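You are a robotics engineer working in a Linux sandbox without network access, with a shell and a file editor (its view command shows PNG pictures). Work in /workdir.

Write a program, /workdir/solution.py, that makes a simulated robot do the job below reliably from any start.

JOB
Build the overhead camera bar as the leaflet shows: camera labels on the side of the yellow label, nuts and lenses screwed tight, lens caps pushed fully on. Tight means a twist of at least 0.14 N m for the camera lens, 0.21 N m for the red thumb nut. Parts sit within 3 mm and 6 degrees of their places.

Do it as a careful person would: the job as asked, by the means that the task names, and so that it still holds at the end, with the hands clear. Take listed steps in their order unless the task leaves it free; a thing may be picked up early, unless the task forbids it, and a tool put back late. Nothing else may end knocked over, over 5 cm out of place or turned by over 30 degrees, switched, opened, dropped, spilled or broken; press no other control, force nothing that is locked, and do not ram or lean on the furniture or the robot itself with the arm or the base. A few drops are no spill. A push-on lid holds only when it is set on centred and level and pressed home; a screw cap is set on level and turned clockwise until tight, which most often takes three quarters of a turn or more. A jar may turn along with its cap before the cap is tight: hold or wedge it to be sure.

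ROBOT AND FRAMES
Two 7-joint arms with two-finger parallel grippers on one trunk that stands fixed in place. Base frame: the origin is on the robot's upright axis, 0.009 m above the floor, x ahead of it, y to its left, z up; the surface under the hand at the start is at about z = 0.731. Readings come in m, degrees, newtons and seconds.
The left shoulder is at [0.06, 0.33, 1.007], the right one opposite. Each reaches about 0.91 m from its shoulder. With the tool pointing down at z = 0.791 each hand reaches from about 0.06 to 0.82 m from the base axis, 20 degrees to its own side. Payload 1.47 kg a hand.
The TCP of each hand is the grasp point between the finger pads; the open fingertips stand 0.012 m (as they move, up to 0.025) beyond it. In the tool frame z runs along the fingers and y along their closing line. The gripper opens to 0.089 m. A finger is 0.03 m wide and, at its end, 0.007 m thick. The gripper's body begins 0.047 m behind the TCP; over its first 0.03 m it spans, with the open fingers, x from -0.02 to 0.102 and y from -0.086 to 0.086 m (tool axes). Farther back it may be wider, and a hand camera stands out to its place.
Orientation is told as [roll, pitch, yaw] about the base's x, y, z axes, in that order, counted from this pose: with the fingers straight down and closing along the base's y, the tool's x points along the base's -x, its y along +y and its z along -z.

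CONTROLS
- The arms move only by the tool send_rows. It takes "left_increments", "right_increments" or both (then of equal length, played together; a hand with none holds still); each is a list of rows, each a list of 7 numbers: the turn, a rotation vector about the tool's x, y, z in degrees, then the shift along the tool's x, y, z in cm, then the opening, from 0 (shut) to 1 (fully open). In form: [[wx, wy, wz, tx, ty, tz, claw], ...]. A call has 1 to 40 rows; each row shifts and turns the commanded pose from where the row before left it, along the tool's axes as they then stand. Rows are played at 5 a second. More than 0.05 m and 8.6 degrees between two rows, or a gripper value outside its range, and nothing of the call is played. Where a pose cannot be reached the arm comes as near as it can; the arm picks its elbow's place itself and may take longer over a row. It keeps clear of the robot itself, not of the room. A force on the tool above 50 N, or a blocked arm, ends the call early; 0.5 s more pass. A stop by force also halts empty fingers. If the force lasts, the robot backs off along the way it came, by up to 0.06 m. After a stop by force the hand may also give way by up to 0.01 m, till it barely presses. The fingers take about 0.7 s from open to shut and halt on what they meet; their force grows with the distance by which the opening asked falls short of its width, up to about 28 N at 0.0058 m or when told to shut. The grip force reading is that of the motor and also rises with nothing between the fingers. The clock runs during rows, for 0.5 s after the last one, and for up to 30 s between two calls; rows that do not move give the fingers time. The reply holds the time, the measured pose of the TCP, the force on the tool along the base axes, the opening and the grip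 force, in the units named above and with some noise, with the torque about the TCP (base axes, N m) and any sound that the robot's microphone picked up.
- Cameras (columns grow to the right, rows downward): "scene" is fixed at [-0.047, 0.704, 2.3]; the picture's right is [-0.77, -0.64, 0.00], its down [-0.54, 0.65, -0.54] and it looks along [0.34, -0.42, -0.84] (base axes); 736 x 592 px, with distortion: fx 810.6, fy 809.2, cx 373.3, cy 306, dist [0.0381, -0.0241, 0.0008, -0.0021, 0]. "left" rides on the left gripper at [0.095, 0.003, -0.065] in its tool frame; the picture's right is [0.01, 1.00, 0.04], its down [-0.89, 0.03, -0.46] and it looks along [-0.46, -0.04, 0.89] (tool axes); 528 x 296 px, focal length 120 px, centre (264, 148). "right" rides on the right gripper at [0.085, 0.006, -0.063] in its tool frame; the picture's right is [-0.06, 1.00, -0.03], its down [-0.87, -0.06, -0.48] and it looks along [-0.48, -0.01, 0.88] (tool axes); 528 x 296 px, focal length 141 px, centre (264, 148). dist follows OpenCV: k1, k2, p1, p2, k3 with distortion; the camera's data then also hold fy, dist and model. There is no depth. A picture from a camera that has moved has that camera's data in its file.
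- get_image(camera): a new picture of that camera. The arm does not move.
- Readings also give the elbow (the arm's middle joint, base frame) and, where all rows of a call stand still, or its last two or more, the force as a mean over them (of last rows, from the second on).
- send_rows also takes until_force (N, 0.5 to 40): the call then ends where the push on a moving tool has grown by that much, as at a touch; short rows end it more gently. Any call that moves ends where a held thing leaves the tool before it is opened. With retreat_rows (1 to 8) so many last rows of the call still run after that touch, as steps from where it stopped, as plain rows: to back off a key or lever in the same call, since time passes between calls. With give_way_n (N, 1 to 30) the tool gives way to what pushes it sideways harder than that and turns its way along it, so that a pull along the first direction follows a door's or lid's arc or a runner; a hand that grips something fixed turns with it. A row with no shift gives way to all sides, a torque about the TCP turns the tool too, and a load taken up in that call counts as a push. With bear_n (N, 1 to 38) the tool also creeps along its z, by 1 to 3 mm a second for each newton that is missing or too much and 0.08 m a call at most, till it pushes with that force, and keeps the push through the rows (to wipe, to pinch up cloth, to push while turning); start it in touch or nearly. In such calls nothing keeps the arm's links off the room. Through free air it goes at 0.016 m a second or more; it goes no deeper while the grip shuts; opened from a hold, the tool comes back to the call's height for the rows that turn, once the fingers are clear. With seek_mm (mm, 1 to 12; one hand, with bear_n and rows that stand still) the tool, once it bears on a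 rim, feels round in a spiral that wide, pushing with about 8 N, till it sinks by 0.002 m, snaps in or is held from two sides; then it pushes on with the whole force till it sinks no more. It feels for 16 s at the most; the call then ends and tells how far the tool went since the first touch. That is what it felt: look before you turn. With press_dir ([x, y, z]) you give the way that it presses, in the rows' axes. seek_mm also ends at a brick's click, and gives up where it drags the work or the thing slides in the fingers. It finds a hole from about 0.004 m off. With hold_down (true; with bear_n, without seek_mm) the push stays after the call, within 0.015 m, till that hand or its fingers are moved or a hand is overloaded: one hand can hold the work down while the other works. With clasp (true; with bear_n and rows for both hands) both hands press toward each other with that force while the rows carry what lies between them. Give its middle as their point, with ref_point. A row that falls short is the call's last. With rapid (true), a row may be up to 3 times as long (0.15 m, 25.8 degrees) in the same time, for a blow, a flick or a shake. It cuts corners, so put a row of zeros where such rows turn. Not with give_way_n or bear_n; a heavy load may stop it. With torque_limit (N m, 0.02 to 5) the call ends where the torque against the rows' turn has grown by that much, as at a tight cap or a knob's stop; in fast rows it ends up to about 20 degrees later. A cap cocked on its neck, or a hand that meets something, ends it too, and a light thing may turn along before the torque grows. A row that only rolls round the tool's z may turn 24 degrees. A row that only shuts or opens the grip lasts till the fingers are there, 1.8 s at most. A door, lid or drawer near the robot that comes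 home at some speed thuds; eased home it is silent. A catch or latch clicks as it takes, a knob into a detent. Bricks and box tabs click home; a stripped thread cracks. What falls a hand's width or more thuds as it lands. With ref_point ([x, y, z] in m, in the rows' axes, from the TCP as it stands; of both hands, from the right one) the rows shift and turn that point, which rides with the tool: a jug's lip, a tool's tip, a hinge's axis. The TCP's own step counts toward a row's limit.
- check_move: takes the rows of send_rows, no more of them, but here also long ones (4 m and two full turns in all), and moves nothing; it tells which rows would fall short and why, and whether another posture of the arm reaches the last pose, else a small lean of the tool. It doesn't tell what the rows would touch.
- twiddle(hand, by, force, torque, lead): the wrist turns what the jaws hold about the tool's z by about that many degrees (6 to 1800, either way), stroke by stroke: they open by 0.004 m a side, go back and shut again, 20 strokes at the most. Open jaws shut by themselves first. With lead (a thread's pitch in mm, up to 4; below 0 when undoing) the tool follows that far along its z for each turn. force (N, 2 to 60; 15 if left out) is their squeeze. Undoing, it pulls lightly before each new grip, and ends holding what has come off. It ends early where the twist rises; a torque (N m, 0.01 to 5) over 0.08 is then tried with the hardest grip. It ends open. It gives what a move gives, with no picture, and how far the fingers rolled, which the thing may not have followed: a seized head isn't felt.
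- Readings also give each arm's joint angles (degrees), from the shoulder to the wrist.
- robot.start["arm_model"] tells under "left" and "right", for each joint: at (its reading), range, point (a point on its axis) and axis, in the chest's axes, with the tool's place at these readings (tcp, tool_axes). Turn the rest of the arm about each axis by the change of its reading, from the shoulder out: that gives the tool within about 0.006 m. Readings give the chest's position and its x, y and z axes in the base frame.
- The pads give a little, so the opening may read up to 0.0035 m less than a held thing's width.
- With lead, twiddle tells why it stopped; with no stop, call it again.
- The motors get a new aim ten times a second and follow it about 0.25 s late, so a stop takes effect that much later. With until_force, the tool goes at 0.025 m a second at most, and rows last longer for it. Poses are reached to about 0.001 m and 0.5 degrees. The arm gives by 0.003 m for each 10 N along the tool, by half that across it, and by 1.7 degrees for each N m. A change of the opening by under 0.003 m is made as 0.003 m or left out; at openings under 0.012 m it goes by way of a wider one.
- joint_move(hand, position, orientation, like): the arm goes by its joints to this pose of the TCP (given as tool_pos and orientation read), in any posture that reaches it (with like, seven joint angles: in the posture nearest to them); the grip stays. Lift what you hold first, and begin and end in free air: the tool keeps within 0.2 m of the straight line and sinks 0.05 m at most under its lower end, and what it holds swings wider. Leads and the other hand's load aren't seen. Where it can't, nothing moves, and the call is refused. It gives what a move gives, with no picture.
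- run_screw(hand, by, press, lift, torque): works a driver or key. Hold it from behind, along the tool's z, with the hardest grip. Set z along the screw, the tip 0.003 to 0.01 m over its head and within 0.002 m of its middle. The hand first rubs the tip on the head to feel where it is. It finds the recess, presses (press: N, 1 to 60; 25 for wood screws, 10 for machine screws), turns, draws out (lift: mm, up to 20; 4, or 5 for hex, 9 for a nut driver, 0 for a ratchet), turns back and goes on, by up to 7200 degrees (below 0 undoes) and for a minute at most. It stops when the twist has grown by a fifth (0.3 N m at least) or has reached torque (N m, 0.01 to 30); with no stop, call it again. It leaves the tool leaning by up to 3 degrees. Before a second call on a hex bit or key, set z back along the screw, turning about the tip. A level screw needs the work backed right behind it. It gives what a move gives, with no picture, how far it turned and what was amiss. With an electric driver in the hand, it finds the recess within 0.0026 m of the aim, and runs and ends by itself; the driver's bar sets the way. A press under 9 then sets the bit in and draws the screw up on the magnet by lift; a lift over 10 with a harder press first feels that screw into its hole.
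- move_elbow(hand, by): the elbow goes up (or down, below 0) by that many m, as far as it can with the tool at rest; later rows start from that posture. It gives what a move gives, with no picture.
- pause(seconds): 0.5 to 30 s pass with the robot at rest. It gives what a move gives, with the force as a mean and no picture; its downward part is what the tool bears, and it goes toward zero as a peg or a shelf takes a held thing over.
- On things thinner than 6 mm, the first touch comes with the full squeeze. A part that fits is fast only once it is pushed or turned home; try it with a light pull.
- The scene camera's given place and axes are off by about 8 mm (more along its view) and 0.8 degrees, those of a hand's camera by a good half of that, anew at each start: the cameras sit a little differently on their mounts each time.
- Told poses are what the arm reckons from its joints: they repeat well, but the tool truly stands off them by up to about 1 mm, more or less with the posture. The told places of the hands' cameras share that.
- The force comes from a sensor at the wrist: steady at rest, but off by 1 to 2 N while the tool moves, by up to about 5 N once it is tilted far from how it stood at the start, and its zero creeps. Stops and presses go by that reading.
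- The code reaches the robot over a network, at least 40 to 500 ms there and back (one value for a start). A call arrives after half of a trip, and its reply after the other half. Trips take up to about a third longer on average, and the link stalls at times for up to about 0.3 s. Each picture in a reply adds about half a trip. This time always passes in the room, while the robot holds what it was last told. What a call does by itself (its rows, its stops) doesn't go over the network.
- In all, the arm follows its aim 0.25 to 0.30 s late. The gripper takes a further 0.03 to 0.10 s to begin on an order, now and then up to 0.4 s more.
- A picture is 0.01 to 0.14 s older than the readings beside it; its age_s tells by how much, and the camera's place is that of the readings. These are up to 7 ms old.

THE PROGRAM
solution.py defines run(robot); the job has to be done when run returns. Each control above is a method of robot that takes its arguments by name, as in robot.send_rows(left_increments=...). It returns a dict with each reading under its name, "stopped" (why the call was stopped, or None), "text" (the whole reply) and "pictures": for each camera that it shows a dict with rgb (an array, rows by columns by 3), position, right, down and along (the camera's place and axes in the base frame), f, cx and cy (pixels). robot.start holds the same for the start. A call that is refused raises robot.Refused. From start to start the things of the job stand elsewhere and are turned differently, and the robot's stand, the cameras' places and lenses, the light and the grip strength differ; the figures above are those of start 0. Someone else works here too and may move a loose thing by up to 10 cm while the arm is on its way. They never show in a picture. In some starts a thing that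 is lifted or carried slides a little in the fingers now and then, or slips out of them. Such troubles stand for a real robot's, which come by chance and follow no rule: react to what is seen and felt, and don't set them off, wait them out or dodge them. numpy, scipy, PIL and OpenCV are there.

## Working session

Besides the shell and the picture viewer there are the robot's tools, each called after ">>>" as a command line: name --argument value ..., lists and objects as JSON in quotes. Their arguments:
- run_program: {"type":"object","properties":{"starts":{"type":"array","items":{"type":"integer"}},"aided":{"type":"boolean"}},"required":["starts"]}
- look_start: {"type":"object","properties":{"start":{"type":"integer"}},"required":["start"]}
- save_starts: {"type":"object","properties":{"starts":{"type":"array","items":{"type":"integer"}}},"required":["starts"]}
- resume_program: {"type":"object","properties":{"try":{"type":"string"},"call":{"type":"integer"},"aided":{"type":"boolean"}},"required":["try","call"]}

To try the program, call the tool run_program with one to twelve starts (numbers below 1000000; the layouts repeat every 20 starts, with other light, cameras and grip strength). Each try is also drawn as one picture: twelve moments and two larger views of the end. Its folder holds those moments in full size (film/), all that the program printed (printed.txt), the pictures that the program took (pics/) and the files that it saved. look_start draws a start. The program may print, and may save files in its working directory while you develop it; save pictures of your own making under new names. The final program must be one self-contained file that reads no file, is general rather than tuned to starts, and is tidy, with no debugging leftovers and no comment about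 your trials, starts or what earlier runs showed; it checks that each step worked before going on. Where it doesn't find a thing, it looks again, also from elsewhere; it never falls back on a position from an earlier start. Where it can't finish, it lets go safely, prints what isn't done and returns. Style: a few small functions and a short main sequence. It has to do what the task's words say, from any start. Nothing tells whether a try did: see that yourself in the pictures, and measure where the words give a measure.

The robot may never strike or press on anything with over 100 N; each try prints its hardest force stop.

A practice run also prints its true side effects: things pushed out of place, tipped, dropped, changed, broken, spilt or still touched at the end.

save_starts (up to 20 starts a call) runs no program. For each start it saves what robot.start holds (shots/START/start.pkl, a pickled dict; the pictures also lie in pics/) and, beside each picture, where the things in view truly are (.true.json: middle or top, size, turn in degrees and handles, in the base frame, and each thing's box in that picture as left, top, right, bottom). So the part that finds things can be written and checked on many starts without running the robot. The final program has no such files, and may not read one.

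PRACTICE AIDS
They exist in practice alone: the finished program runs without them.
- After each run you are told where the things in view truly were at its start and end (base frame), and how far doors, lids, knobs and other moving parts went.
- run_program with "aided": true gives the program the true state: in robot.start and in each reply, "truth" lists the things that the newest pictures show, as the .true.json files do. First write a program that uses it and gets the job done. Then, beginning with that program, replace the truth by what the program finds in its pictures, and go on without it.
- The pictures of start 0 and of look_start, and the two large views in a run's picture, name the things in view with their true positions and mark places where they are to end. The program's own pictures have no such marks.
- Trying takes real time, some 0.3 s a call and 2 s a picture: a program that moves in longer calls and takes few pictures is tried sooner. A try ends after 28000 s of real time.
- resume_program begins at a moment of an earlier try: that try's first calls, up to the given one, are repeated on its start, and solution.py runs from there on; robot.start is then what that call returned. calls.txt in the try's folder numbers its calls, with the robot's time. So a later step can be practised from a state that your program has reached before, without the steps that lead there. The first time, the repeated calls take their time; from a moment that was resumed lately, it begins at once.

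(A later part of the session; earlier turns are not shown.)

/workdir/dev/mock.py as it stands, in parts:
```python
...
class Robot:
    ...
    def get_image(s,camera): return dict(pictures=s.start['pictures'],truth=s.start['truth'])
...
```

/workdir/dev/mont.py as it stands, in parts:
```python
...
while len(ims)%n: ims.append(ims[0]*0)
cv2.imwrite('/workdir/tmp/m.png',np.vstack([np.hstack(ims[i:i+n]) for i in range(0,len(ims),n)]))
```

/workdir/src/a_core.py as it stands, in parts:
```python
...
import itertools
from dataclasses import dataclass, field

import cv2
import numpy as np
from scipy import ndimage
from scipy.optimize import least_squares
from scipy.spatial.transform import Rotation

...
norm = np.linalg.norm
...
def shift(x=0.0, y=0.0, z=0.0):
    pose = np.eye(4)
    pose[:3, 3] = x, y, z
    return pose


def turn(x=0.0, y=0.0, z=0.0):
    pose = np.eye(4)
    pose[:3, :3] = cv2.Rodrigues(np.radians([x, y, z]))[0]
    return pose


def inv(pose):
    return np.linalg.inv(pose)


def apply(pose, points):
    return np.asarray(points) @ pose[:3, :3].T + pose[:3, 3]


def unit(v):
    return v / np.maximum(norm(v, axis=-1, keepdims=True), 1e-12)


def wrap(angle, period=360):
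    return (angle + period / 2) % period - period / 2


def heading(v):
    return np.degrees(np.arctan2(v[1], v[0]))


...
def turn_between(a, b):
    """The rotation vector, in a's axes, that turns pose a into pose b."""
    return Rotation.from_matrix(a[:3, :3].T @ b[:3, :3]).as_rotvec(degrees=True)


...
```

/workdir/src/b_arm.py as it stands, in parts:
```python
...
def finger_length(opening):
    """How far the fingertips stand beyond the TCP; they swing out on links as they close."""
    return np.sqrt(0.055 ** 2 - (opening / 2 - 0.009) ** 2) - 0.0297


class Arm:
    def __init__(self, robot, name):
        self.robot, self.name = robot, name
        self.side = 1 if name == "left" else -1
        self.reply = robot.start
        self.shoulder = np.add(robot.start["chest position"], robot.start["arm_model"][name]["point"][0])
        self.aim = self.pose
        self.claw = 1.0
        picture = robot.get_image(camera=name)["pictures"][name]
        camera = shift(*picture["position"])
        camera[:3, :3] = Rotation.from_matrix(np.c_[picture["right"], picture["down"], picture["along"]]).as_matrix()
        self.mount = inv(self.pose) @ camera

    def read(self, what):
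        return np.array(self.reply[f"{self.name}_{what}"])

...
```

>>> run_program --starts '[4,5,6,7,11,19]' --aided true

```text
start 4: the program ran to its end; ended at 135 s after 91 calls; force stops 0; side effects: none; picture: runs/010_start4/film.png
truly, at the start (base frame, m): camera bar middle [0.56, 0.039, 0.785], turned -82.0 degrees; clamp plate middle [0.659, 0.014, 0.764], turned 87.0 degrees; blue camera middle [0.74, 0.08, 0.771], turned -85.0 degrees; ring light middle [0.482, -0.088, 0.756], turned 145.0 degrees; orange lens cap middle [0.464, -0.376, 0.755], turned 130.0 degrees; blue camera middle [0.64, 0.252, 0.771], turned -65.0 degrees; ring light middle [0.534, -0.287, 0.756], turned -32.0 degrees; orange lens cap middle [0.568, -0.403, 0.755], turned 12.0 degrees; blue camera middle [0.516, 0.326, 0.771], turned -36.0 degrees; ring light middle [0.605, -0.264, 0.756], turned -135.0 degrees; orange lens cap middle [0.424, -0.197, 0.755], turned -59.0 degrees; bar spacer middle [0.701, 0.389, 0.764], turned 159.0 degrees; bar spacer middle [0.774, -0.015, 0.764], turned -123.0 degrees; camera lens middle [0.446, 0.132, 0.765], turned 150.0 degrees; camera lens middle [0.83, 0.361, 0.765], turned 91.0 degrees; camera lens middle [0.54, 0.466, 0.765], turned 64.0 degrees
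truly, at the end (base frame, m): camera bar middle [0.56, 0.039, 0.785], turned -82.0 degrees; clamp plate middle [0.659, 0.014, 0.764], turned 87.0 degrees; blue camera middle [0.74, 0.08, 0.771], turned -85.0 degrees; ring light middle [0.482, -0.088, 0.756], turned 145.0 degrees; orange lens cap middle [0.464, -0.376, 0.755], turned 130.0 degrees; blue camera middle [0.64, 0.252, 0.771], turned -65.0 degrees; ring light middle [0.534, -0.287, 0.756], turned -32.0 degrees; orange lens cap middle [0.568, -0.403, 0.755], turned 12.0 degrees; blue camera middle [0.516, 0.326, 0.771], turned -36.0 degrees; ring light middle [0.605, -0.264, 0.756], turned -135.0 degrees; orange lens cap middle [0.424, -0.197, 0.755], turned -59.0 degrees; bar spacer middle [0.701, 0.389, 0.764], turned 159.0 degrees; bar spacer middle [0.774, -0.015, 0.764], turned -123.0 degrees; camera lens middle [0.446, 0.132, 0.765], turned 150.0 degrees; camera lens middle [0.83, 0.361, 0.765], turned 91.0 degrees; camera lens middle [0.54, 0.466, 0.765], turned 64.0 degrees

start 5: the program ran to its end; ended at 136 s after 91 calls; force stops 0; side effects: none; picture: runs/010_start5/film.png
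truly, at the start (base frame, m): camera bar middle [0.487, 0.059, 0.769], turned 127.0 degrees; clamp plate middle [0.669, 0.054, 0.75], turned 83.0 degrees; blue camera middle [0.89, 0.223, 0.756], turned -154.0 degrees; ring light middle [0.76, -0.163, 0.742], turned -1.0 degrees; orange lens cap middle [0.668, -0.503, 0.741], turned -171.0 degrees; blue camera middle [0.704, 0.294, 0.756], turned 60.0 degrees; ring light middle [0.712, -0.353, 0.742], turned -65.0 degrees; orange lens cap middle [0.648, -0.175, 0.741], turned -165.0 degrees; blue camera middle [0.445, 0.272, 0.756], turned -27.0 degrees; ring light middle [0.587, -0.423, 0.742], turned -68.0 degrees; orange lens cap middle [0.508, -0.163, 0.741], turned 68.0 degrees; bar spacer middle [0.619, 0.326, 0.749], turned 170.0 degrees; bar spacer middle [0.61, 0.376, 0.749], turned 119.0 degrees; camera lens middle [0.64, 0.481, 0.75], turned -17.0 degrees; camera lens middle [0.754, 0.042, 0.75], turned 150.0 degrees; camera lens middle [0.722, 0.392, 0.75], turned -67.0 degrees
truly, at the end (base frame, m): camera bar middle [0.487, 0.059, 0.769], turned 127.0 degrees; clamp plate middle [0.669, 0.054, 0.75], turned 83.0 degrees; blue camera middle [0.89, 0.223, 0.756], turned -154.0 degrees; ring light middle [0.76, -0.163, 0.742], turned -1.0 degrees; orange lens cap middle [0.668, -0.503, 0.741], turned -171.0 degrees; blue camera middle [0.704, 0.294, 0.756], turned 60.0 degrees; ring light middle [0.712, -0.353, 0.742], turned -65.0 degrees; orange lens cap middle [0.648, -0.175, 0.741], turned -165.0 degrees; blue camera middle [0.445, 0.272, 0.756], turned -27.0 degrees; ring light middle [0.587, -0.423, 0.742], turned -68.0 degrees; orange lens cap middle [0.508, -0.163, 0.741], turned 68.0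 degrees; bar spacer middle [0.619, 0.326, 0.749], turned 170.0 degrees; bar spacer middle [0.61, 0.376, 0.749], turned 119.0 degrees; camera lens middle [0.64, 0.481, 0.75], turned -17.0 degrees; camera lens middle [0.754, 0.042, 0.75], turned 150.0 degrees; camera lens middle [0.722, 0.392, 0.75], turned -67.0 degrees

start 6: the program ran to its end; ended at 122 s after 91 calls; force stops 0; side effects: none; picture: runs/010_start6/film.png
truly, at the start (base frame, m): camera bar middle [0.5, -0.163, 0.769], turned 10.0 degrees; clamp plate middle [0.716, -0.098, 0.749], turned -87.0 degrees; blue camera middle [0.617, 0.177, 0.756], turned 24.0 degrees; ring light middle [0.532, -0.003, 0.742], turned -1.0 degrees; orange lens cap middle [0.908, -0.317, 0.741], turned 8.0 degrees; blue camera middle [0.765, 0.225, 0.756], turned -112.0 degrees; ring light middle [0.776, -0.419, 0.742], turned -166.0 degrees; orange lens cap middle [0.667, -0.284, 0.741], turned -30.0 degrees; blue camera middle [0.764, 0.303, 0.756], turned 107.0 degrees; ring light middle [0.572, -0.516, 0.742], turned -35.0 degrees; orange lens cap middle [0.514, -0.282, 0.741], turned 139.0 degrees; bar spacer middle [0.515, 0.161, 0.749], turned -2.0 degrees; bar spacer middle [0.659, -0.009, 0.749], turned 38.0 degrees; camera lens middle [0.468, 0.285, 0.75], turned 121.0 degrees; camera lens middle [0.672, 0.088, 0.75], turned -53.0 degrees; camera lens middle [0.707, 0.294, 0.75], turned -97.0 degrees
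truly, at the end (base frame, m): camera bar middle [0.5, -0.163, 0.769], turned 10.0 degrees; clamp plate middle [0.716, -0.098, 0.749], turned -87.0 degrees; blue camera middle [0.617, 0.177, 0.756], turned 24.0 degrees; ring light middle [0.532, -0.003, 0.742], turned -1.0 degrees; orange lens cap middle [0.908, -0.317, 0.741], turned 8.0 degrees; blue camera middle [0.765, 0.225, 0.756], turned -112.0 degrees; ring light middle [0.776, -0.419, 0.742], turned -166.0 degrees; orange lens cap middle [0.667, -0.284, 0.741], turned -30.0 degrees; blue camera middle [0.764, 0.303, 0.756], turned 107.0 degrees; ring light middle [0.572, -0.516, 0.742], turned -35.0 degrees; orange lens cap middle [0.514, -0.282, 0.741], turned 139.0 degrees; bar spacer middle [0.515, 0.161, 0.749], turned -2.0 degrees; bar spacer middle [0.659, -0.009, 0.749], turned 38.0 degrees; camera lens middle [0.468, 0.285, 0.75], turned 121.0 degrees; camera lens middle [0.672, 0.088, 0.75], turned -53.0 degrees; camera lens middle [0.707, 0.294, 0.75], turned -97.0 degrees

start 7: the program ran to its end; ended at 108 s after 91 calls; force stops 0; side effects: none; picture: runs/010_start7/film.png
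truly, at the start (base frame, m): camera bar middle [0.624, -0.288, 0.768], turned -102.0 degrees; clamp plate middle [0.704, -0.271, 0.749], turned 78.0 degrees; blue camera middle [0.745, -0.031, 0.755], turned 176.0 degrees; ring light middle [0.447, -0.422, 0.741], turned 75.0 degrees; orange lens cap middle [0.553, -0.482, 0.74], turned 17.0 degrees; blue camera middle [0.704, 0.146, 0.755], turned 88.0 degrees; ring light middle [0.479, -0.694, 0.741], turned 146.0 degrees; orange lens cap middle [0.587, -0.732, 0.74], turned -99.0 degrees; blue camera middle [0.757, 0.078, 0.755], turned -101.0 degrees; ring light middle [0.786, -0.306, 0.741], turned -163.0 degrees; orange lens cap middle [0.75, -0.426, 0.74], turned 73.0 degrees; bar spacer middle [0.822, -0.18, 0.748], turned -175.0 degrees; bar spacer middle [0.628, 0.185, 0.748], turned 166.0 degrees; camera lens middle [0.642, -0.008, 0.749], turned 78.0 degrees; camera lens middle [0.513, 0.117, 0.749], turned -177.0 degrees; camera lens middle [0.513, -0.078, 0.749], turned 158.0 degrees
truly, at the end (base frame, m): camera bar middle [0.624, -0.288, 0.768], turned -102.0 degrees; clamp plate middle [0.704, -0.271, 0.749], turned 78.0 degrees; blue camera middle [0.745, -0.031, 0.755], turned 176.0 degrees; ring light middle [0.447, -0.422, 0.741], turned 75.0 degrees; orange lens cap middle [0.553, -0.482, 0.74], turned 17.0 degrees; blue camera middle [0.704, 0.146, 0.755], turned 88.0 degrees; ring light middle [0.479, -0.694, 0.741], turned 146.0 degrees; orange lens cap middle [0.587, -0.732, 0.74], turned -99.0 degrees; blue camera middle [0.757, 0.078, 0.755], turned -101.0 degrees; ring light middle [0.786, -0.306, 0.741], turned -163.0 degrees; orange lens cap middle [0.75, -0.426, 0.74],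 turned 73.0 degrees; bar spacer middle [0.822, -0.18, 0.748], turned -175.0 degrees; bar spacer middle [0.628, 0.185, 0.748], turned 166.0 degrees; camera lens middle [0.642, -0.008, 0.749], turned 78.0 degrees; camera lens middle [0.513, 0.117, 0.749], turned -177.0 degrees; camera lens middle [0.513, -0.078, 0.749], turned 158.0 degrees

start 11: the program ran to its end; ended at 119 s after 91 calls; force stops 0; side effects: none; picture: runs/010_start11/film.png
truly, at the start (base frame, m): camera bar middle [0.652, 0.121, 0.773], turned -92.0 degrees; clamp plate middle [0.742, 0.128, 0.75], turned 91.0 degrees; blue camera middle [0.759, 0.478, 0.758], turned 158.0 degrees; ring light middle [0.668, -0.268, 0.742], turned -143.0 degrees; orange lens cap middle [0.375, -0.142, 0.741], turned -126.0 degrees; blue camera middle [0.826, 0.314, 0.758], turned -40.0 degrees; ring light middle [0.594, -0.158, 0.742], turned -158.0 degrees; orange lens cap middle [0.86, -0.219, 0.741], turned -162.0 degrees; blue camera middle [0.689, 0.388, 0.758], turned 164.0 degrees; ring light middle [0.542, 0.096, 0.742], turned -109.0 degrees; orange lens cap middle [0.752, -0.079, 0.741], turned -3.0 degrees; bar spacer middle [0.683, 0.492, 0.751], turned 133.0 degrees; bar spacer middle [0.742, 0.327, 0.751], turned 84.0 degrees; camera lens middle [0.813, 0.108, 0.752], turned 22.0 degrees; camera lens middle [0.579, 0.297, 0.752], turned 163.0 degrees; camera lens middle [0.521, 0.193, 0.752], turned 77.0 degrees
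truly, at the end (base frame, m): camera bar middle [0.652, 0.121, 0.773], turned -92.0 degrees; clamp plate middle [0.742, 0.128, 0.75], turned 91.0 degrees; blue camera middle [0.759, 0.478, 0.758], turned 158.0 degrees; ring light middle [0.668, -0.268, 0.742], turned -143.0 degrees; orange lens cap middle [0.375, -0.142, 0.741], turned -126.0 degrees; blue camera middle [0.826, 0.314, 0.758], turned -40.0 degrees; ring light middle [0.594, -0.158, 0.742], turned -158.0 degrees; orange lens cap middle [0.86, -0.219, 0.741], turned -162.0 degrees; blue camera middle [0.689, 0.388, 0.758], turned 164.0 degrees; ring light middle [0.542, 0.096, 0.742], turned -109.0 degrees; orange lens cap middle [0.752, -0.079, 0.741], turned -3.0 degrees; bar spacer middle [0.683, 0.492, 0.751], turned 133.0 degrees; bar spacer middle [0.742, 0.327, 0.751], turned 84.0 degrees; camera lens middle [0.813, 0.108, 0.752], turned 22.0 degrees; camera lens middle [0.579, 0.297, 0.752], turned 163.0 degrees; camera lens middle [0.521, 0.193, 0.752], turned 77.0 degrees

start 19: the program ran to its end; ended at 138 s after 91 calls; force stops 0; side effects: none; picture: runs/010_start19/film.png
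truly, at the start (base frame, m): camera bar middle [0.672, -0.144, 0.77], turned 109.0 degrees; clamp plate middle [0.733, -0.017, 0.75], turned -71.0 degrees; blue camera middle [0.585, 0.201, 0.757], turned 107.0 degrees; ring light middle [0.676, -0.546, 0.742], turned 127.0 degrees; orange lens cap middle [0.614, -0.473, 0.741], turned -119.0 degrees; blue camera middle [0.554, -0.072, 0.757], turned -41.0 degrees; ring light middle [0.819, -0.265, 0.742], turned -147.0 degrees; orange lens cap middle [0.509, -0.277, 0.741], turned 161.0 degrees; blue camera middle [0.688, 0.408, 0.757], turned 112.0 degrees; ring light middle [0.647, -0.378, 0.742], turned -180.0 degrees; orange lens cap middle [0.823, -0.575, 0.741], turned 113.0 degrees; bar spacer middle [0.903, 0.233, 0.75], turned -154.0 degrees; bar spacer middle [0.724, 0.202, 0.75], turned 174.0 degrees; camera lens middle [0.487, 0.068, 0.751], turned 158.0 degrees; camera lens middle [0.425, -0.039, 0.751], turned -57.0 degrees; camera lens middle [0.456, 0.265, 0.751], turned -99.0 degrees
truly, at the end (base frame, m): camera bar middle [0.672, -0.144, 0.77], turned 109.0 degrees; clamp plate middle [0.733, -0.017, 0.75], turned -71.0 degrees; blue camera middle [0.585, 0.201, 0.757], turned 107.0 degrees; ring light middle [0.676, -0.546, 0.742], turned 127.0 degrees; orange lens cap middle [0.614, -0.473, 0.741], turned -119.0 degrees; blue camera middle [0.554, -0.072, 0.757], turned -41.0 degrees; ring light middle [0.819, -0.265, 0.742], turned -147.0 degrees; orange lens cap middle [0.509, -0.277, 0.741], turned 161.0 degrees; blue camera middle [0.688, 0.408, 0.757], turned 112.0 degrees; ring light middle [0.647, -0.378, 0.742], turned -180.0 degrees; orange lens cap middle [0.823, -0.575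, 0.741], turned 113.0 degrees; bar spacer middle [0.724, 0.202, 0.75], turned 174.0 degrees; camera lens middle [0.487, 0.068, 0.751], turned 158.0 degrees; camera lens middle [0.425, -0.039, 0.751], turned -57.0 degrees; camera lens middle [0.456, 0.265, 0.751], turned -99.0 degrees; red thumb nut middle [0.619, -0.595, 0.743], turned -76.0 degrees
```

```bash
cd /workdir/src
cat > c_shapes.py <<'E'
# ---------------------------------------------------------------- shapes

MM = 0.001


@dataclass
class Solid:
    """An upright box with round corners, or a cylinder if they are as round as can be."""
    centre: np.ndarray
    half: np.ndarray
    corner: float
    hole: bool = False

    @cached_property
    def outline(self):
        """Points round its foot, and the direction of the outline at each."""
        flat = self.half[:2] - self.corner
        angles = (np.arange(64) + 0.5) * np.pi / 32
        rim = np.c_[np.cos(angles), np.sin(angles)]
        rim = np.sign(rim) * flat + rim * self.corner
        rim = np.vstack([rim, rim[:1]])
        along = np.r_[0, np.cumsum(norm(np.diff(rim, axis=0), axis=1))]
        stops = np.linspace(0, along[-1], 4 * int(3 + along[-1] / 0.01), endpoint=False)
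        points, ahead = (np.stack([np.interp(at, along, rim[:, 0]), np.interp(at, along, rim[:, 1]), 0 * at], 1)
                         for at in (stops, stops + 1e-4))
        return points + self.centre - self.half * Z, unit(ahead - points)

    def edges(self, eye):
        """Points on the edges that may show from the eye, and the edges' directions."""
        foot, direction = self.outline
        height = 2 * self.half * Z
        points, directions = [foot, foot + height], [direction, direction]
        if not self.hole and self.distance(eye * [1, 1, 0] + self.centre * Z) > MM:
            bearing = wrap(heading((foot - eye).T) - heading(self.centre - eye))
            rungs = np.linspace(0, 1, int(2 + height[2] / 0.0025))[1:-1, None]
            points += [foot[bearing.argmin()] + rungs * height, foot[bearing.argmax()] + rungs * height]
            directions += [Z + 0 * rungs] * 2
        return np.vstack(points), np.vstack(directions)

    def distance(self, points):
        beyond = np.abs(points - self.centre) - self.half
        across = norm(np.maximum(beyond[..., :2] + self.corner, 0), axis=-1) - self.corner
        return np.maximum(across, beyond[..., 2])

    def hides(self, points, eye, margin):
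        """Whether it stands, grown by the margin, between each point and the eye."""
        start, ray = points - self.centre, eye - points + 1e-9
        half = self.half + margin
        is_round = self.corner >= self.half[0]
        half[:2] -= 0 if is_round else 0.3 * self.corner
        ends = np.sort([(-half - start) / ray, (half - start) / ray], axis=0)
        enter, leave = np.maximum(ends[0].max(-1), 0), np.minimum(ends[1].min(-1), 1)
        if is_round:
            length = (ray[..., :2] ** 2).sum(-1)
            nearest = -(start[..., :2] * ray[..., :2]).sum(-1) / length
            chord = np.sqrt(np.maximum(nearest ** 2 + (half[0] ** 2 - (start[..., :2] ** 2).sum(-1)) / length, 0))
            enter, leave = np.maximum(enter, nearest - chord), np.minimum(leave, nearest + chord)
        return enter < leave


def box(length, width, low, high, corner=1.0, x=0.0, y=0.0, hole=False):
    """A solid from measures in millimetres."""
    return Solid(np.array([x, y, (low + high) / 2]) * MM, np.array([length, width, high - low]) * MM / 2,
                 corner * MM, hole)


def disc(diameter, low, high, **more):
    return box(diameter, diameter, low, high, diameter / 2, **more)


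POCKETS, STUDS = (-125, 0, 125), (-62.5, 62.5)
SHAPES = {
    "bar": [box(350, 56, 0, 20, 3)] + [box(41.5, 41.5, 14, 20, 0.5, x, hole=True) for x in POCKETS]
           + [disc(6, 20, 71.5, x=x) for x in STUDS],
    "camera": [box(40, 40, 0, 36, 3), disc(34, 36, 44), disc(26, 38, 44, hole=True)],
    "spacer": [disc(18, 0, 30), disc(7.5, 0, 30, hole=True)],
    "plate": [box(310, 46, 0, 5, 5)] + [disc(36, 0, 5, x=x, hole=True) for x in POCKETS]
             + [disc(7.5, 0, 5, x=x, hole=True) for x in STUDS],
    "nut": [disc(28, 6, 18), disc(16, 0, 6), disc(7, 0, 18, hole=True)],
    "lens": [disc(32, 5, 40), disc(25, 0, 5)],
    "ring light": [disc(54, 0, 14), disc(34, 0, 14, hole=True)],
    "cap": [disc(38, 0, 12)],
}


def hand_shape(opening):
    """The gripper in its tool frame, with the fingers first."""
    gap, tip = opening / 2 / MM, finger_length(opening) / MM
    return ([box(31, 8, tip - 25, tip, y=side * (gap + 4)) for side in (1, -1)]
            + [box(32, 14, tip - 50, tip - 25, y=side * (gap + 7)) for side in (1, -1)]
            + [box(36, 24, -50, tip - 45, y=side * (gap + 18)) for side in (1, -1)]
            + [box(40, 2 * gap + 86, -80, -47), box(76, 110, -160, -62)])


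@dataclass(eq=False)
class Thing:
    kind: str
    pose: np.ndarray
    scale: float = 1.0

    @property
    def frame(self):
        """From the measures of its shape to the base frame."""
        return self.pose @ np.diag([self.scale] * 3 + [1])

    @property
    def solids(self):
        return [solid for solid in SHAPES[self.kind] if not solid.hole]

    def hides(self, points, eye, margin):
        back = inv(self.frame)
        points, eye = apply(back, points), apply(back, eye)
        return np.any([solid.hides(points, eye, margin) for solid in self.solids], axis=0)


E
cat > d_view.py <<'E'
# ---------------------------------------------------------------- measuring in pictures

def sample(image, pixels):
    flat = np.float32(pixels).reshape(len(pixels), -1, 2)
    values = cv2.remap(image, flat, None, cv2.INTER_LINEAR, borderMode=cv2.BORDER_REPLICATE)
    return values.reshape(pixels.shape[:-1] + image.shape[2:])


class View:
    """A picture from a hand camera."""

    def __init__(self, arm, picture, opening):
        self.arm, self.opening = arm, opening
        self.told = camera_pose(picture)
        self.tool = self.told @ inv(arm.mount)
        self.focal, self.middle = picture["f"], np.array([picture["cx"], picture["cy"]]) - 0.5
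        self.rgb = cv2.GaussianBlur(np.float32(picture["rgb"]), (0, 0), 0.7)

    @property
    def pose(self):
        return self.told @ self.arm.mount_error

    def project(self, points):
        local = apply(inv(self.pose), points)
        return local[..., :2] / np.maximum(local[..., 2:], 1e-3) * self.focal + self.middle

    def shows(self, points, things=()):
        """Whether each point is in the picture, and behind neither the gripper nor the things."""
        pixels, eye, back = self.project(points), self.pose[:3, 3], inv(self.tool)
        shown = ((pixels > 4) & (pixels < np.array(self.rgb.shape[1::-1]) - 5)).all(-1)
        for solid in hand_shape(self.opening):
            shown[shown] = ~solid.hides(apply(back, points[shown]), apply(back, eye), self.arm.mount_doubt)
        for thing in things:
            shown[shown] = ~thing.hides(points[shown], eye, -0.3 * MM)
        return shown

    def contrast(self, pixels, normals):
        """The change of colour across each pixel, as a share of the brightness there."""
        ahead, behind = sample(self.rgb, pixels + 0.7 * normals), sample(self.rgb, pixels - 0.7 * normals)
        return norm(ahead - behind, axis=-1), norm(ahead + behind, axis=-1) / 2 + 40

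    def edges(self, thing, others=()):
        """The points of a thing's edges that should show, their pixels and their normals in the picture."""
        eye = apply(inv(thing.frame), self.pose[:3, 3])
        points, directions = map(np.vstack, zip(*(solid.edges(eye) for solid in SHAPES[thing.kind])))
        shown = self.shows(apply(thing.frame, points), {thing, *others})
        points, directions = points[shown], directions[shown]
        pixels = self.project(apply(thing.frame, points))
        along = unit(self.project(apply(thing.frame, points + 1e-4 * directions)) - pixels)
        return points, pixels, along[:, ::-1] * [1, -1]

    def match(self, thing, others=(), slack=0):
        """Finds a thing's edges, which may lie some pixels (slack) from where they are expected."""
        points, pixels, normals = self.edges(thing, others)
        if len(points) < 20:
            return None
        if slack:
            shifts = np.mgrid[-slack:slack + 1, -slack:slack + 1].reshape(2, -1).T
            change, level = self.contrast(pixels[:, None] + shifts, normals[:, None])
            pixels = pixels + shifts[np.tanh(change / level / 0.2).mean(0).argmax()]
        steps = np.arange(-2.5, 2.6, 0.25)
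        change, level = self.contrast(pixels[:, None] + steps[:, None] * normals[:, None], normals[:, None])
        change /= level.mean(1, keepdims=True)
        peaks = (change == ndimage.maximum_filter1d(change, 3)) & (np.abs(steps) < 2.5)
        best = (change * peaks * np.exp(-steps ** 2 / 6)).argmax(1)
        strength = (change * peaks)[np.arange(len(best)), best]
        crest = np.maximum(change - 0.7 * strength[:, None], 1e-9) * (np.abs(steps - steps[best, None]) < 1.3)
        offsets = crest @ steps / crest.sum(1)
        return Match(self, thing, points, pixels + offsets[:, None] * normals, normals, np.tanh(strength / 0.1) ** 2)


@dataclass
class Match:
    """Where a view shows points of a thing's edges."""
    view: View
    thing: Thing
    points: np.ndarray
    pixels: np.ndarray
    normals: np.ndarray
    weights: np.ndarray

    def misses(self):
        return ((self.pixels - self.view.project(apply(self.thing.frame, self.points))) * self.normals).sum(1)

    def quality(self):
        return np.mean(self.weights * np.exp(-self.misses() ** 2))

    def slopes(self):
        """How the edges shift in the picture as the thing moves, as it grows, and as the camera moves."""
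        world = apply(self.thing.frame, self.points)
        local = apply(inv(self.view.pose), world)
        pull = np.c_[self.normals, -(self.normals * local[:, :2]).sum(1) / local[:, 2]] * self.view.focal / local[:, 2:]
        push, lever = pull @ self.view.pose[:3, :3].T, world - self.thing.pose[:3, 3]
        return (np.c_[push, np.radians(np.cross(lever, push))], (push * lever).sum(1),
                -np.c_[pull, np.radians(np.cross(local, pull))])


def robust_step(slopes, matches, doubts, tolerance):
    """The change of the unknowns, each within about its doubt, that best removes the misses."""
    misses = np.concatenate([match.misses() for match in matches])
    weights = np.concatenate([match.weights for match in matches]) / (1 + (misses / tolerance) ** 2) ** 2
    scaled = np.vstack(slopes) * doubts
    return doubts * np.linalg.solve(scaled.T * weights @ scaled + np.eye(len(doubts)), scaled.T * weights @ misses)


def nudged(pose, step):
    return shift(*pose[:3, 3] + step[:3]) @ turn(*step[3:]) @ shift(*-pose[:3, 3]) @ pose


FLAT = np.array([0.01, 0.01, 0, 0, 0, 5.0])


def fit(thing, views, others=(), doubts=FLAT, slack=4):
    """Moves a thing to where the views show it; returns how well its edges then fit, from 0 to 1."""
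    for search in (slack, 0, 0):
        matches = [match for view in views if (match := view.match(thing, others, search))]
        if not matches:
            return 0.0
        for tolerance in (2 + search, 1.5, 0.8, 0.8):
            step = robust_step([match.slopes()[0] for match in matches], matches, doubts, tolerance)
            thing.pose = nudged(thing.pose, step)
    return np.average([match.quality() for match in matches], weights=[len(match.points) for match in matches])


def adjust(things, views, arms):
    """Fits the things, their common height and size, and the cameras' seats to all views at once."""
    doubts = np.r_[0.01, 0.05, ([0.005] * 3 + [0.5] * 3) * 2, np.tile(FLAT, len(things))]
    for search in (7, 3, 0, 0, 0):
        matches = [match for view in views for thing in things if (match := view.match(thing, things, search))
                   and norm(thing.pose[:2, 3] - view.pose[:2, 3]) < 0.25]
        for tolerance in (2 + search, 1.5 + search / 2, 1.5, 0.8):
            slopes = []
            for match in matches:
                moved, grown, reseated = match.slopes()
                block = np.zeros((len(grown), len(doubts)))
                block[:, 0], block[:, 1] = moved[:, 2], grown
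                block[:, 2 + 6 * arms.index(match.view.arm):][:, :6] = reseated
                block[:, 14 + 6 * things.index(match.thing):][:, :6] = moved
                slopes.append(block)
            step = robust_step(slopes, matches, doubts, tolerance)
            for arm, part in zip(arms, step[2:14].reshape(2, 6)):
                arm.mount_error = arm.mount_error @ shift(*part[:3]) @ turn(*part[3:])
            for thing, part in zip(things, step[14:].reshape(-1, 6)):
                thing.pose = shift(z=step[0]) @ nudged(thing.pose, part)
                thing.scale *= 1 + step[1]
        for arm in arms:
            arm.mount_doubt = 1.5 * MM


E
python3 - <<'E'
s=open('a_core.py').read()
s=s.replace("from dataclasses import dataclass, field\n","from dataclasses import dataclass\nfrom functools import cached_property\n").replace("from scipy.optimize import least_squares\n","")
s+='''def camera_pose(picture):
    pose = shift(*picture["position"])
    pose[:3, :3] = Rotation.from_matrix(np.c_[picture["right"], picture["down"], picture["along"]]).as_matrix()
    return pose


'''
open('a_core.py','w').write(s)
s=open('b_arm.py').read()
a=s.index('        picture = robot.get_image'); b=s.index('    def read(')
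s=s[:a]+'''        self.mount = inv(self.pose) @ camera_pose(robot.get_image(camera=name)["pictures"][name])
        self.mount_error, self.mount_doubt = np.eye(4), 0.008

'''+s[b:]
open('b_arm.py','w').write(s)
E
cat > ../dev/off.py <<'E'
# offline helpers: exec src and load recorded views
import glob,pickle,types,sys,time,os
for f in sorted(glob.glob('/workdir/src/[a-y]_*.py')): exec(compile(open(f).read(),f,'exec'))
np.set_printoptions(precision=4,suppress=True,linewidth=200)
NAMES={'camera bar':'bar','clamp plate':'plate','blue camera':'camera','ring light':'ring light','orange lens cap':'cap','bar spacer':'spacer','camera lens':'lens','red thumb nut':'nut'}
def load(run):
    raw=pickle.load(open(f'/workdir/runs/{run}/views.pkl','rb')); arms={}; views=[]
    for v in raw:
        if v['cam'] not in arms:
            a=Arm.__new__(Arm); a.name=v['cam']; a.side=1 if a.name=='left' else -1; a.shoulder=np.array([.06,.33*a.side,1.007]); a.mount=v['mount']; a.mount_error=np.eye(4); a.mount_doubt=.008; arms[a.name]=a
        w=View(arms[v['cam']],v,v['opening']); w.tag=v['tag']; w.raw=v; views.append(w)
    return [arms[k] for k in sorted(arms)],views
def truth_things(views):
    T={}
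    for v in views:
        for t in v.raw['truth']: T[t['name'],tuple(t['centre'])]=t
    s=[t['size'][0]/.35 for t in T.values() if t['name']=='camera bar'][0]; out=[]
    for t in T.values():
        if t['name'] not in NAMES: continue
        k=NAMES[t['name']]; P=shift(*t['centre'])@turn(z=t['yaw'])
        if t['tilt']==90: P=P@turn(y=-90)
        out.append(Thing(k,P@shift(z=-t['size'][2]/2),s))
    z0=np.mean([t.pose[2,3] for t in out if t.kind not in('lens','plate')])
    for t in out:
        if t.kind not in('lens','plate'): t.pose[2,3]=z0
    return out
def crop(view,thing,others=(),size=300,zoom=None,draw=True,centre=None,span=None):
    pts,px,nr=view.edges(thing,others)
    if len(px)<3: return np.zeros((size,size,3),np.uint8)
    c=(px.min(0)+px.max(0))/2 if centre is None else view.project(centre); r=span or (px.max(0)-px.min(0)).max()/2+6
    k=size/2/r; M=np.array([[k,0,size/2-k*c[0]],[0,k,size/2-k*c[1]]])
    im=cv2.warpAffine(np.ascontiguousarray(view.raw['rgb'][:,:,::-1]),M,(size,size),flags=cv2.INTER_CUBIC)
    im=(255*(im/255.)**.7).astype(np.uint8)
    if draw:
        for p in px@M[:,:2].T+M[:,2]: cv2.circle(im,tuple(np.round(p*16).astype(int)),14,(0,255,0),-1,cv2.LINE_AA,4)
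    return im
def sheet(ims,n=5,name='/workdir/tmp/m.png'):
    ims=list(ims)
    while len(ims)%n: ims.append(ims[0]*0)
    cv2.imwrite(name,np.vstack([np.hstack(ims[i:i+n]) for i in range(0,len(ims),n)]))
def err6(P): return np.r_[P[:3,3]*1000,turn_between(np.eye(4),P)]
E
cat > ../dev/t1.py <<'E'
exec(open('/workdir/dev/off.py').read())
for n in (4,5,6,7,11,19):
    arms,views=load(f'010_start{n}'); things=truth_things(views); true=[t.pose.copy() for t in things]; s0=things[0].scale
    t0=time.time(); adjust(things,views,arms)
    print(n,round(time.time()-t0,1),'s',np.round(err6(arms[0].mount_error),2),np.round(err6(arms[1].mount_error),2),round(things[0].scale/s0,4))
    e=np.array([t.pose[:3,3]-p[:3,3] for t,p in zip(things,true)])*1000; print('   mean',np.round(e.mean(0),2),'sd',np.round(e.std(0),2))
    pickle.dump(([a.mount_error for a in arms],[(t.kind,t.pose,t.scale) for t in things]),open(f'/workdir/tmp/cal{n}.pkl','wb'))
E
python3 ../dev/t1.py
```

```text
4 6.2 s [-2.84  0.93 -1.16  0.07 -0.23  0.28] [-1.41  3.97 -1.64 -0.03  0.5   0.58] 0.992
   mean [-0.3   0.82 -0.53] sd [0.66 0.91 0.  ]
5 6.2 s [-2.39 -0.03 -3.39  0.33 -0.05  0.25] [-4.52 -3.97 -4.8   0.1  -0.15 -0.09] 0.9982
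   mean [ 0.02 -0.35 -1.1 ] sd [0.64 0.43 0.  ]
6 6.8 s [ 0.67  4.4   0.94 -0.31  0.12 -0.2 ] [ 1.3  -2.39  3.53 -0.26 -0.1   0.29] 0.9953
   mean [-0.05 -0.29 -0.48] sd [0.48 1.12 0.  ]
7 6.9 s [-2.08  4.94  1.03  0.14 -0.09  0.15] [-2.9   3.45  0.88  0.44  0.16  0.12] 0.9926
   mean [-0.21  0.21 -1.18] sd [0.33 0.37 0.  ]
11 6.4 s [-1.68 -1.99 -3.44 -0.15 -0.23  0.26] [-1.58  7.04  0.8  -0.   -0.11  0.28] 0.9933
   mean [ 0.01  0.39 -0.4 ] sd [0.52 0.42 0.  ]
19 6.8 s [ 1.43  1.51 -5.56 -0.49  0.19  0.02] [-2.16  3.63  0.72 -0.   -0.18 -0.2 ] 0.9906
   mean [-1.62  0.94 -0.4 ] sd [1.09 0.86 0.  ]
```

```bash
cd /workdir/dev; cat >> off.py <<'E'
def calibrated(n):
    arms,views=load(f'010_start{n}'); errs,ts=pickle.load(open(f'/workdir/tmp/cal{n}.pkl','rb'))
    for a,e in zip(arms,errs): a.mount_error=e; a.mount_doubt=.0015
    return arms,views,[Thing(*t) for t in ts]
E
cat > t2.py <<'E'
exec(open('/workdir/dev/off.py').read())
ims=[]
for n in map(int,sys.argv[1:]):
  arms,views,things=calibrated(n)
  for kind in ('camera','spacer','lens','ring light','nut','plate','bar'):
    c=sorted([(norm(t.pose[:3,3]-v.pose[:3,3]),i,j) for i,t in enumerate(things) if t.kind==kind for j,v in enumerate(views) if len(v.edges(t)[0])>25])
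    for _,i,j in c[:1]+c[3:4]+(c[1:2] if kind=='bar' else []):
        big=kind in('plate','bar')
        ims.append(crop(views[j],things[i],things,centre=apply(things[i].frame,[.03,0,.02*(kind=='bar')]) if big else None,span=45 if big else None))
sheet(ims)
E
python3 t2.py 11
```

```text
(no output)
```

View /workdir/tmp/m.png

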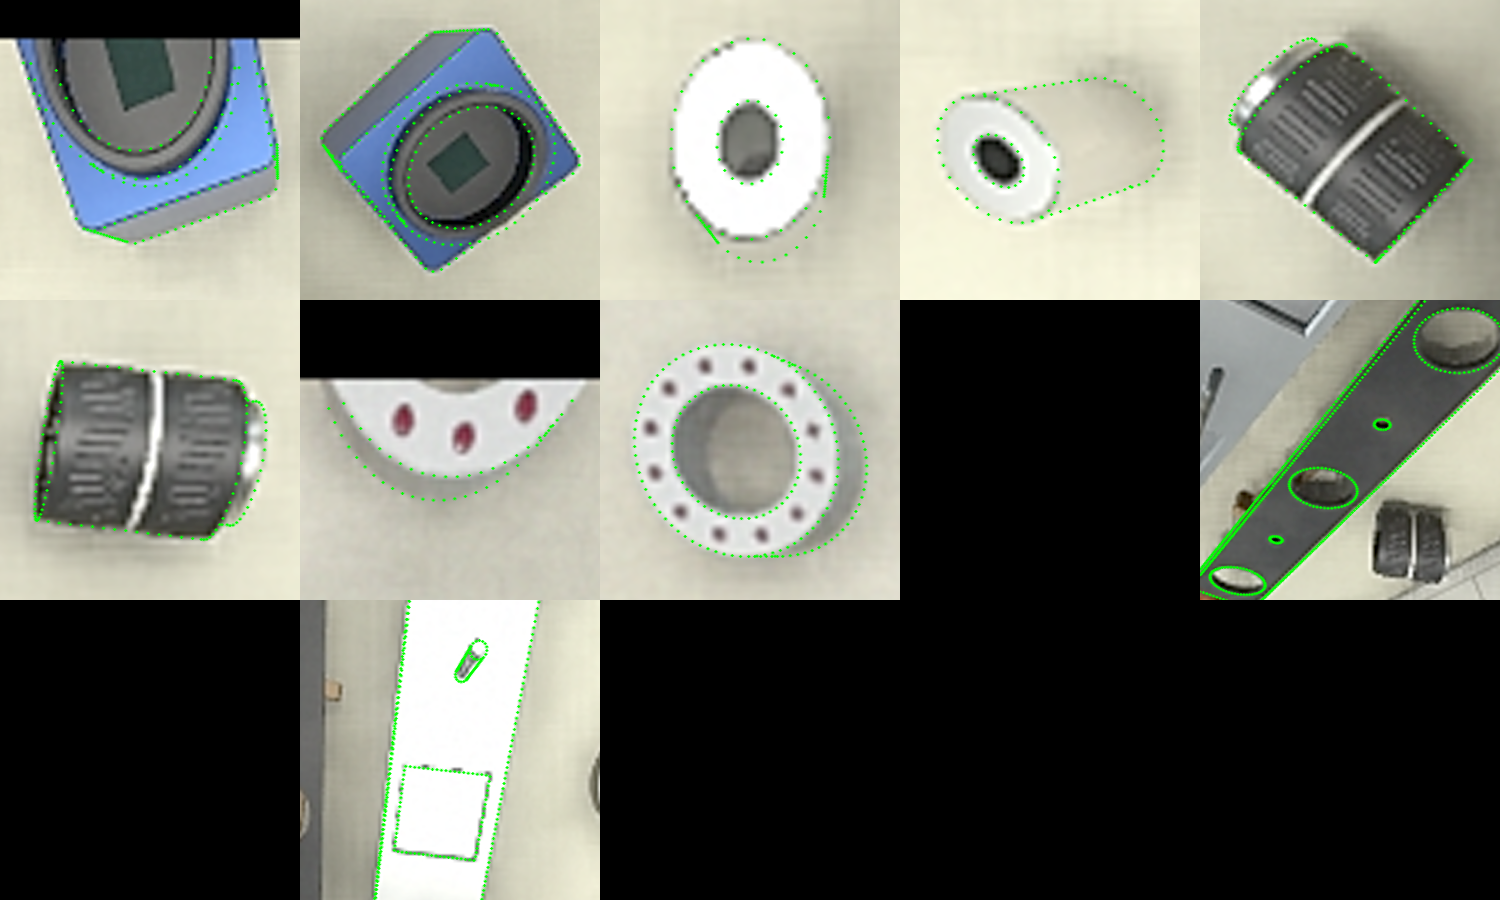

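```bash
cd /workdir/dev; sed -i 's/box(40, 40, 0, 36, 3), disc(34, 36, 44), disc(26, 38, 44, hole=True)/box(40, 40, 0, 36, 2.5), disc(32, 36, 44), disc(26.5, 38, 44, hole=True)/; s/disc(7.5, 0, 30, hole=True)/disc(7, 0, 30, hole=True)/' ../src/c_shapes.py; python3 t1.py >/dev/null; cat >> off.py <<'E'
def regress(sets,maxd=.22):
    from collections import defaultdict
    G=defaultdict(list)
    for views,things in sets:
        for v in views:
            for t in things:
                if norm(t.pose[:3,3]-v.pose[:3,3])>maxd+(.1 if t.kind in('bar','plate') else 0): continue
                m=v.match(t,things)
                if not m: continue
                push=m.slopes()[0][:,:3]@t.frame[:3,:3]; miss=m.misses()
                for k,s in enumerate(SHAPES[t.kind]):
                    q=m.points-s.centre; b=np.abs(q[:,:2])-s.half[:2]+s.corner
                    on=np.abs(norm(np.maximum(b,0),axis=1)-s.corner)<1e-4
                    n=unit(np.maximum(b,0)*np.sign(q[:,:2]))
                    for name,sel in (('top',np.abs(q[:,2]-s.half[2])<1e-6),('bot',np.abs(q[:,2]+s.half[2])<1e-6),('side',np.abs(q[:,2])<s.half[2]-1e-6)):
                        i=on&sel
                        G[t.kind,tuple(np.round(np.r_[2*s.half[:2],s.centre[2]-s.half[2],s.centre[2]+s.half[2]]*1000,1).tolist()),name].append(np.c_[(push[i,:2]*n[i]).sum(1)/2000,push[i,2]/1000,miss[i],m.weights[i]])
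    for key,r in G.items():
        r=np.vstack(r)
        if len(r)<150: continue
        x=np.zeros(2)
        for _ in range(20):
            w=r[:,3]/(1+((r[:,2]-r[:,:2]@x)/.7)**2)**2; x=np.linalg.solve(r[:,:2].T*w@r[:,:2]+np.eye(2),r[:,:2].T*w@r[:,2])
        print(key,len(r),'dD %.2f dz %.2f mad %.2f w %.2f'%(*x,np.median(np.abs(r[:,2]-r[:,:2]@x)),r[:,3].mean()))
E
cat > t3.py <<'E'
exec(open('/workdir/dev/off.py').read())
regress([calibrated(n)[1:] for n in (4,5,6,7,11,19)])
E
python3 t3.py
```

```text
('bar', (350.0, 56.0, 0.0, 20.0), 'top') 8802 dD 0.33 dz 0.05 mad 0.24 w 0.75
('bar', (350.0, 56.0, 0.0, 20.0), 'bot') 4387 dD -0.77 dz -0.87 mad 0.86 w 0.66
('bar', (350.0, 56.0, 0.0, 20.0), 'side') 412 dD 0.29 dz 0.00 mad 0.31 w 0.63
('bar', (41.5, 41.5, 14.0, 20.0), 'top') 6068 dD 1.64 dz -0.77 mad 0.61 w 0.72
('bar', (6.0, 6.0, 20.0, 71.5), 'top') 726 dD -0.35 dz -0.17 mad 0.57 w 0.76
('bar', (6.0, 6.0, 20.0, 71.5), 'bot') 567 dD -0.81 dz 0.81 mad 0.24 w 0.96
('bar', (6.0, 6.0, 20.0, 71.5), 'side') 2014 dD -0.31 dz 0.00 mad 0.28 w 0.94
('plate', (310.0, 46.0, 0.0, 5.0), 'top') 5689 dD 0.18 dz -0.05 mad 0.23 w 0.88
('plate', (310.0, 46.0, 0.0, 5.0), 'bot') 4107 dD 0.76 dz 1.38 mad 0.31 w 0.86
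('plate', (36.0, 36.0, 0.0, 5.0), 'top') 3209 dD -2.42 dz 0.43 mad 0.36 w 0.80
('plate', (7.5, 7.5, 0.0, 5.0), 'top') 767 dD -0.98 dz 0.77 mad 0.32 w 0.79
('camera', (40.0, 40.0, 0.0, 36.0), 'top') 2618 dD 0.01 dz -0.53 mad 0.22 w 0.92
('camera', (40.0, 40.0, 0.0, 36.0), 'bot') 920 dD 0.14 dz 0.91 mad 0.20 w 0.93
('camera', (40.0, 40.0, 0.0, 36.0), 'side') 739 dD -0.25 dz -0.00 mad 0.15 w 0.96
('camera', (32.0, 32.0, 36.0, 44.0), 'top') 1931 dD -0.21 dz -0.53 mad 0.41 w 0.97
('camera', (32.0, 32.0, 36.0, 44.0), 'bot') 662 dD 0.08 dz 1.07 mad 0.19 w 0.97
('camera', (32.0, 32.0, 36.0, 44.0), 'side') 152 dD 0.14 dz 0.00 mad 0.33 w 0.93
('camera', (26.5, 26.5, 38.0, 44.0), 'top') 1638 dD 1.81 dz -0.31 mad 0.81 w 0.86
('lens', (32.0, 32.0, 5.0, 40.0), 'top') 885 dD -1.28 dz 0.16 mad 0.28 w 0.95
('lens', (32.0, 32.0, 5.0, 40.0), 'bot') 609 dD -0.62 dz -0.54 mad 0.29 w 0.94
('lens', (32.0, 32.0, 5.0, 40.0), 'side') 560 dD 0.11 dz 0.00 mad 0.22 w 0.94
('lens', (25.0, 25.0, 0.0, 5.0), 'top') 151 dD 1.01 dz -0.13 mad 0.47 w 0.85
('lens', (25.0, 25.0, 0.0, 5.0), 'bot') 536 dD -0.87 dz 0.75 mad 0.67 w 0.73
('cap', (38.0, 38.0, 0.0, 12.0), 'top') 2926 dD -0.00 dz -0.15 mad 0.18 w 0.92
('cap', (38.0, 38.0, 0.0, 12.0), 'bot') 981 dD 0.34 dz 1.94 mad 0.12 w 0.96
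('cap', (38.0, 38.0, 0.0, 12.0), 'side') 292 dD 0.24 dz 0.00 mad 0.16 w 0.89
('ring light', (54.0, 54.0, 0.0, 14.0), 'top') 608 dD -0.21 dz -0.07 mad 0.23 w 0.69
('ring light', (54.0, 54.0, 0.0, 14.0), 'bot') 312 dD -0.22 dz 0.28 mad 0.36 w 0.80
('ring light', (34.0, 34.0, 0.0, 14.0), 'top') 392 dD -1.01 dz 0.51 mad 0.13 w 0.96
('spacer', (18.0, 18.0, 0.0, 30.0), 'top') 703 dD -0.93 dz 0.35 mad 0.25 w 0.72
('spacer', (18.0, 18.0, 0.0, 30.0), 'bot') 385 dD -0.07 dz -0.17 mad 0.36 w 0.45
('spacer', (18.0, 18.0, 0.0, 30.0), 'side') 535 dD -0.95 dz -0.00 mad 0.57 w 0.60
('spacer', (7.0, 7.0, 0.0, 30.0), 'top') 437 dD -0.46 dz 0.15 mad 0.20 w 1.00
```

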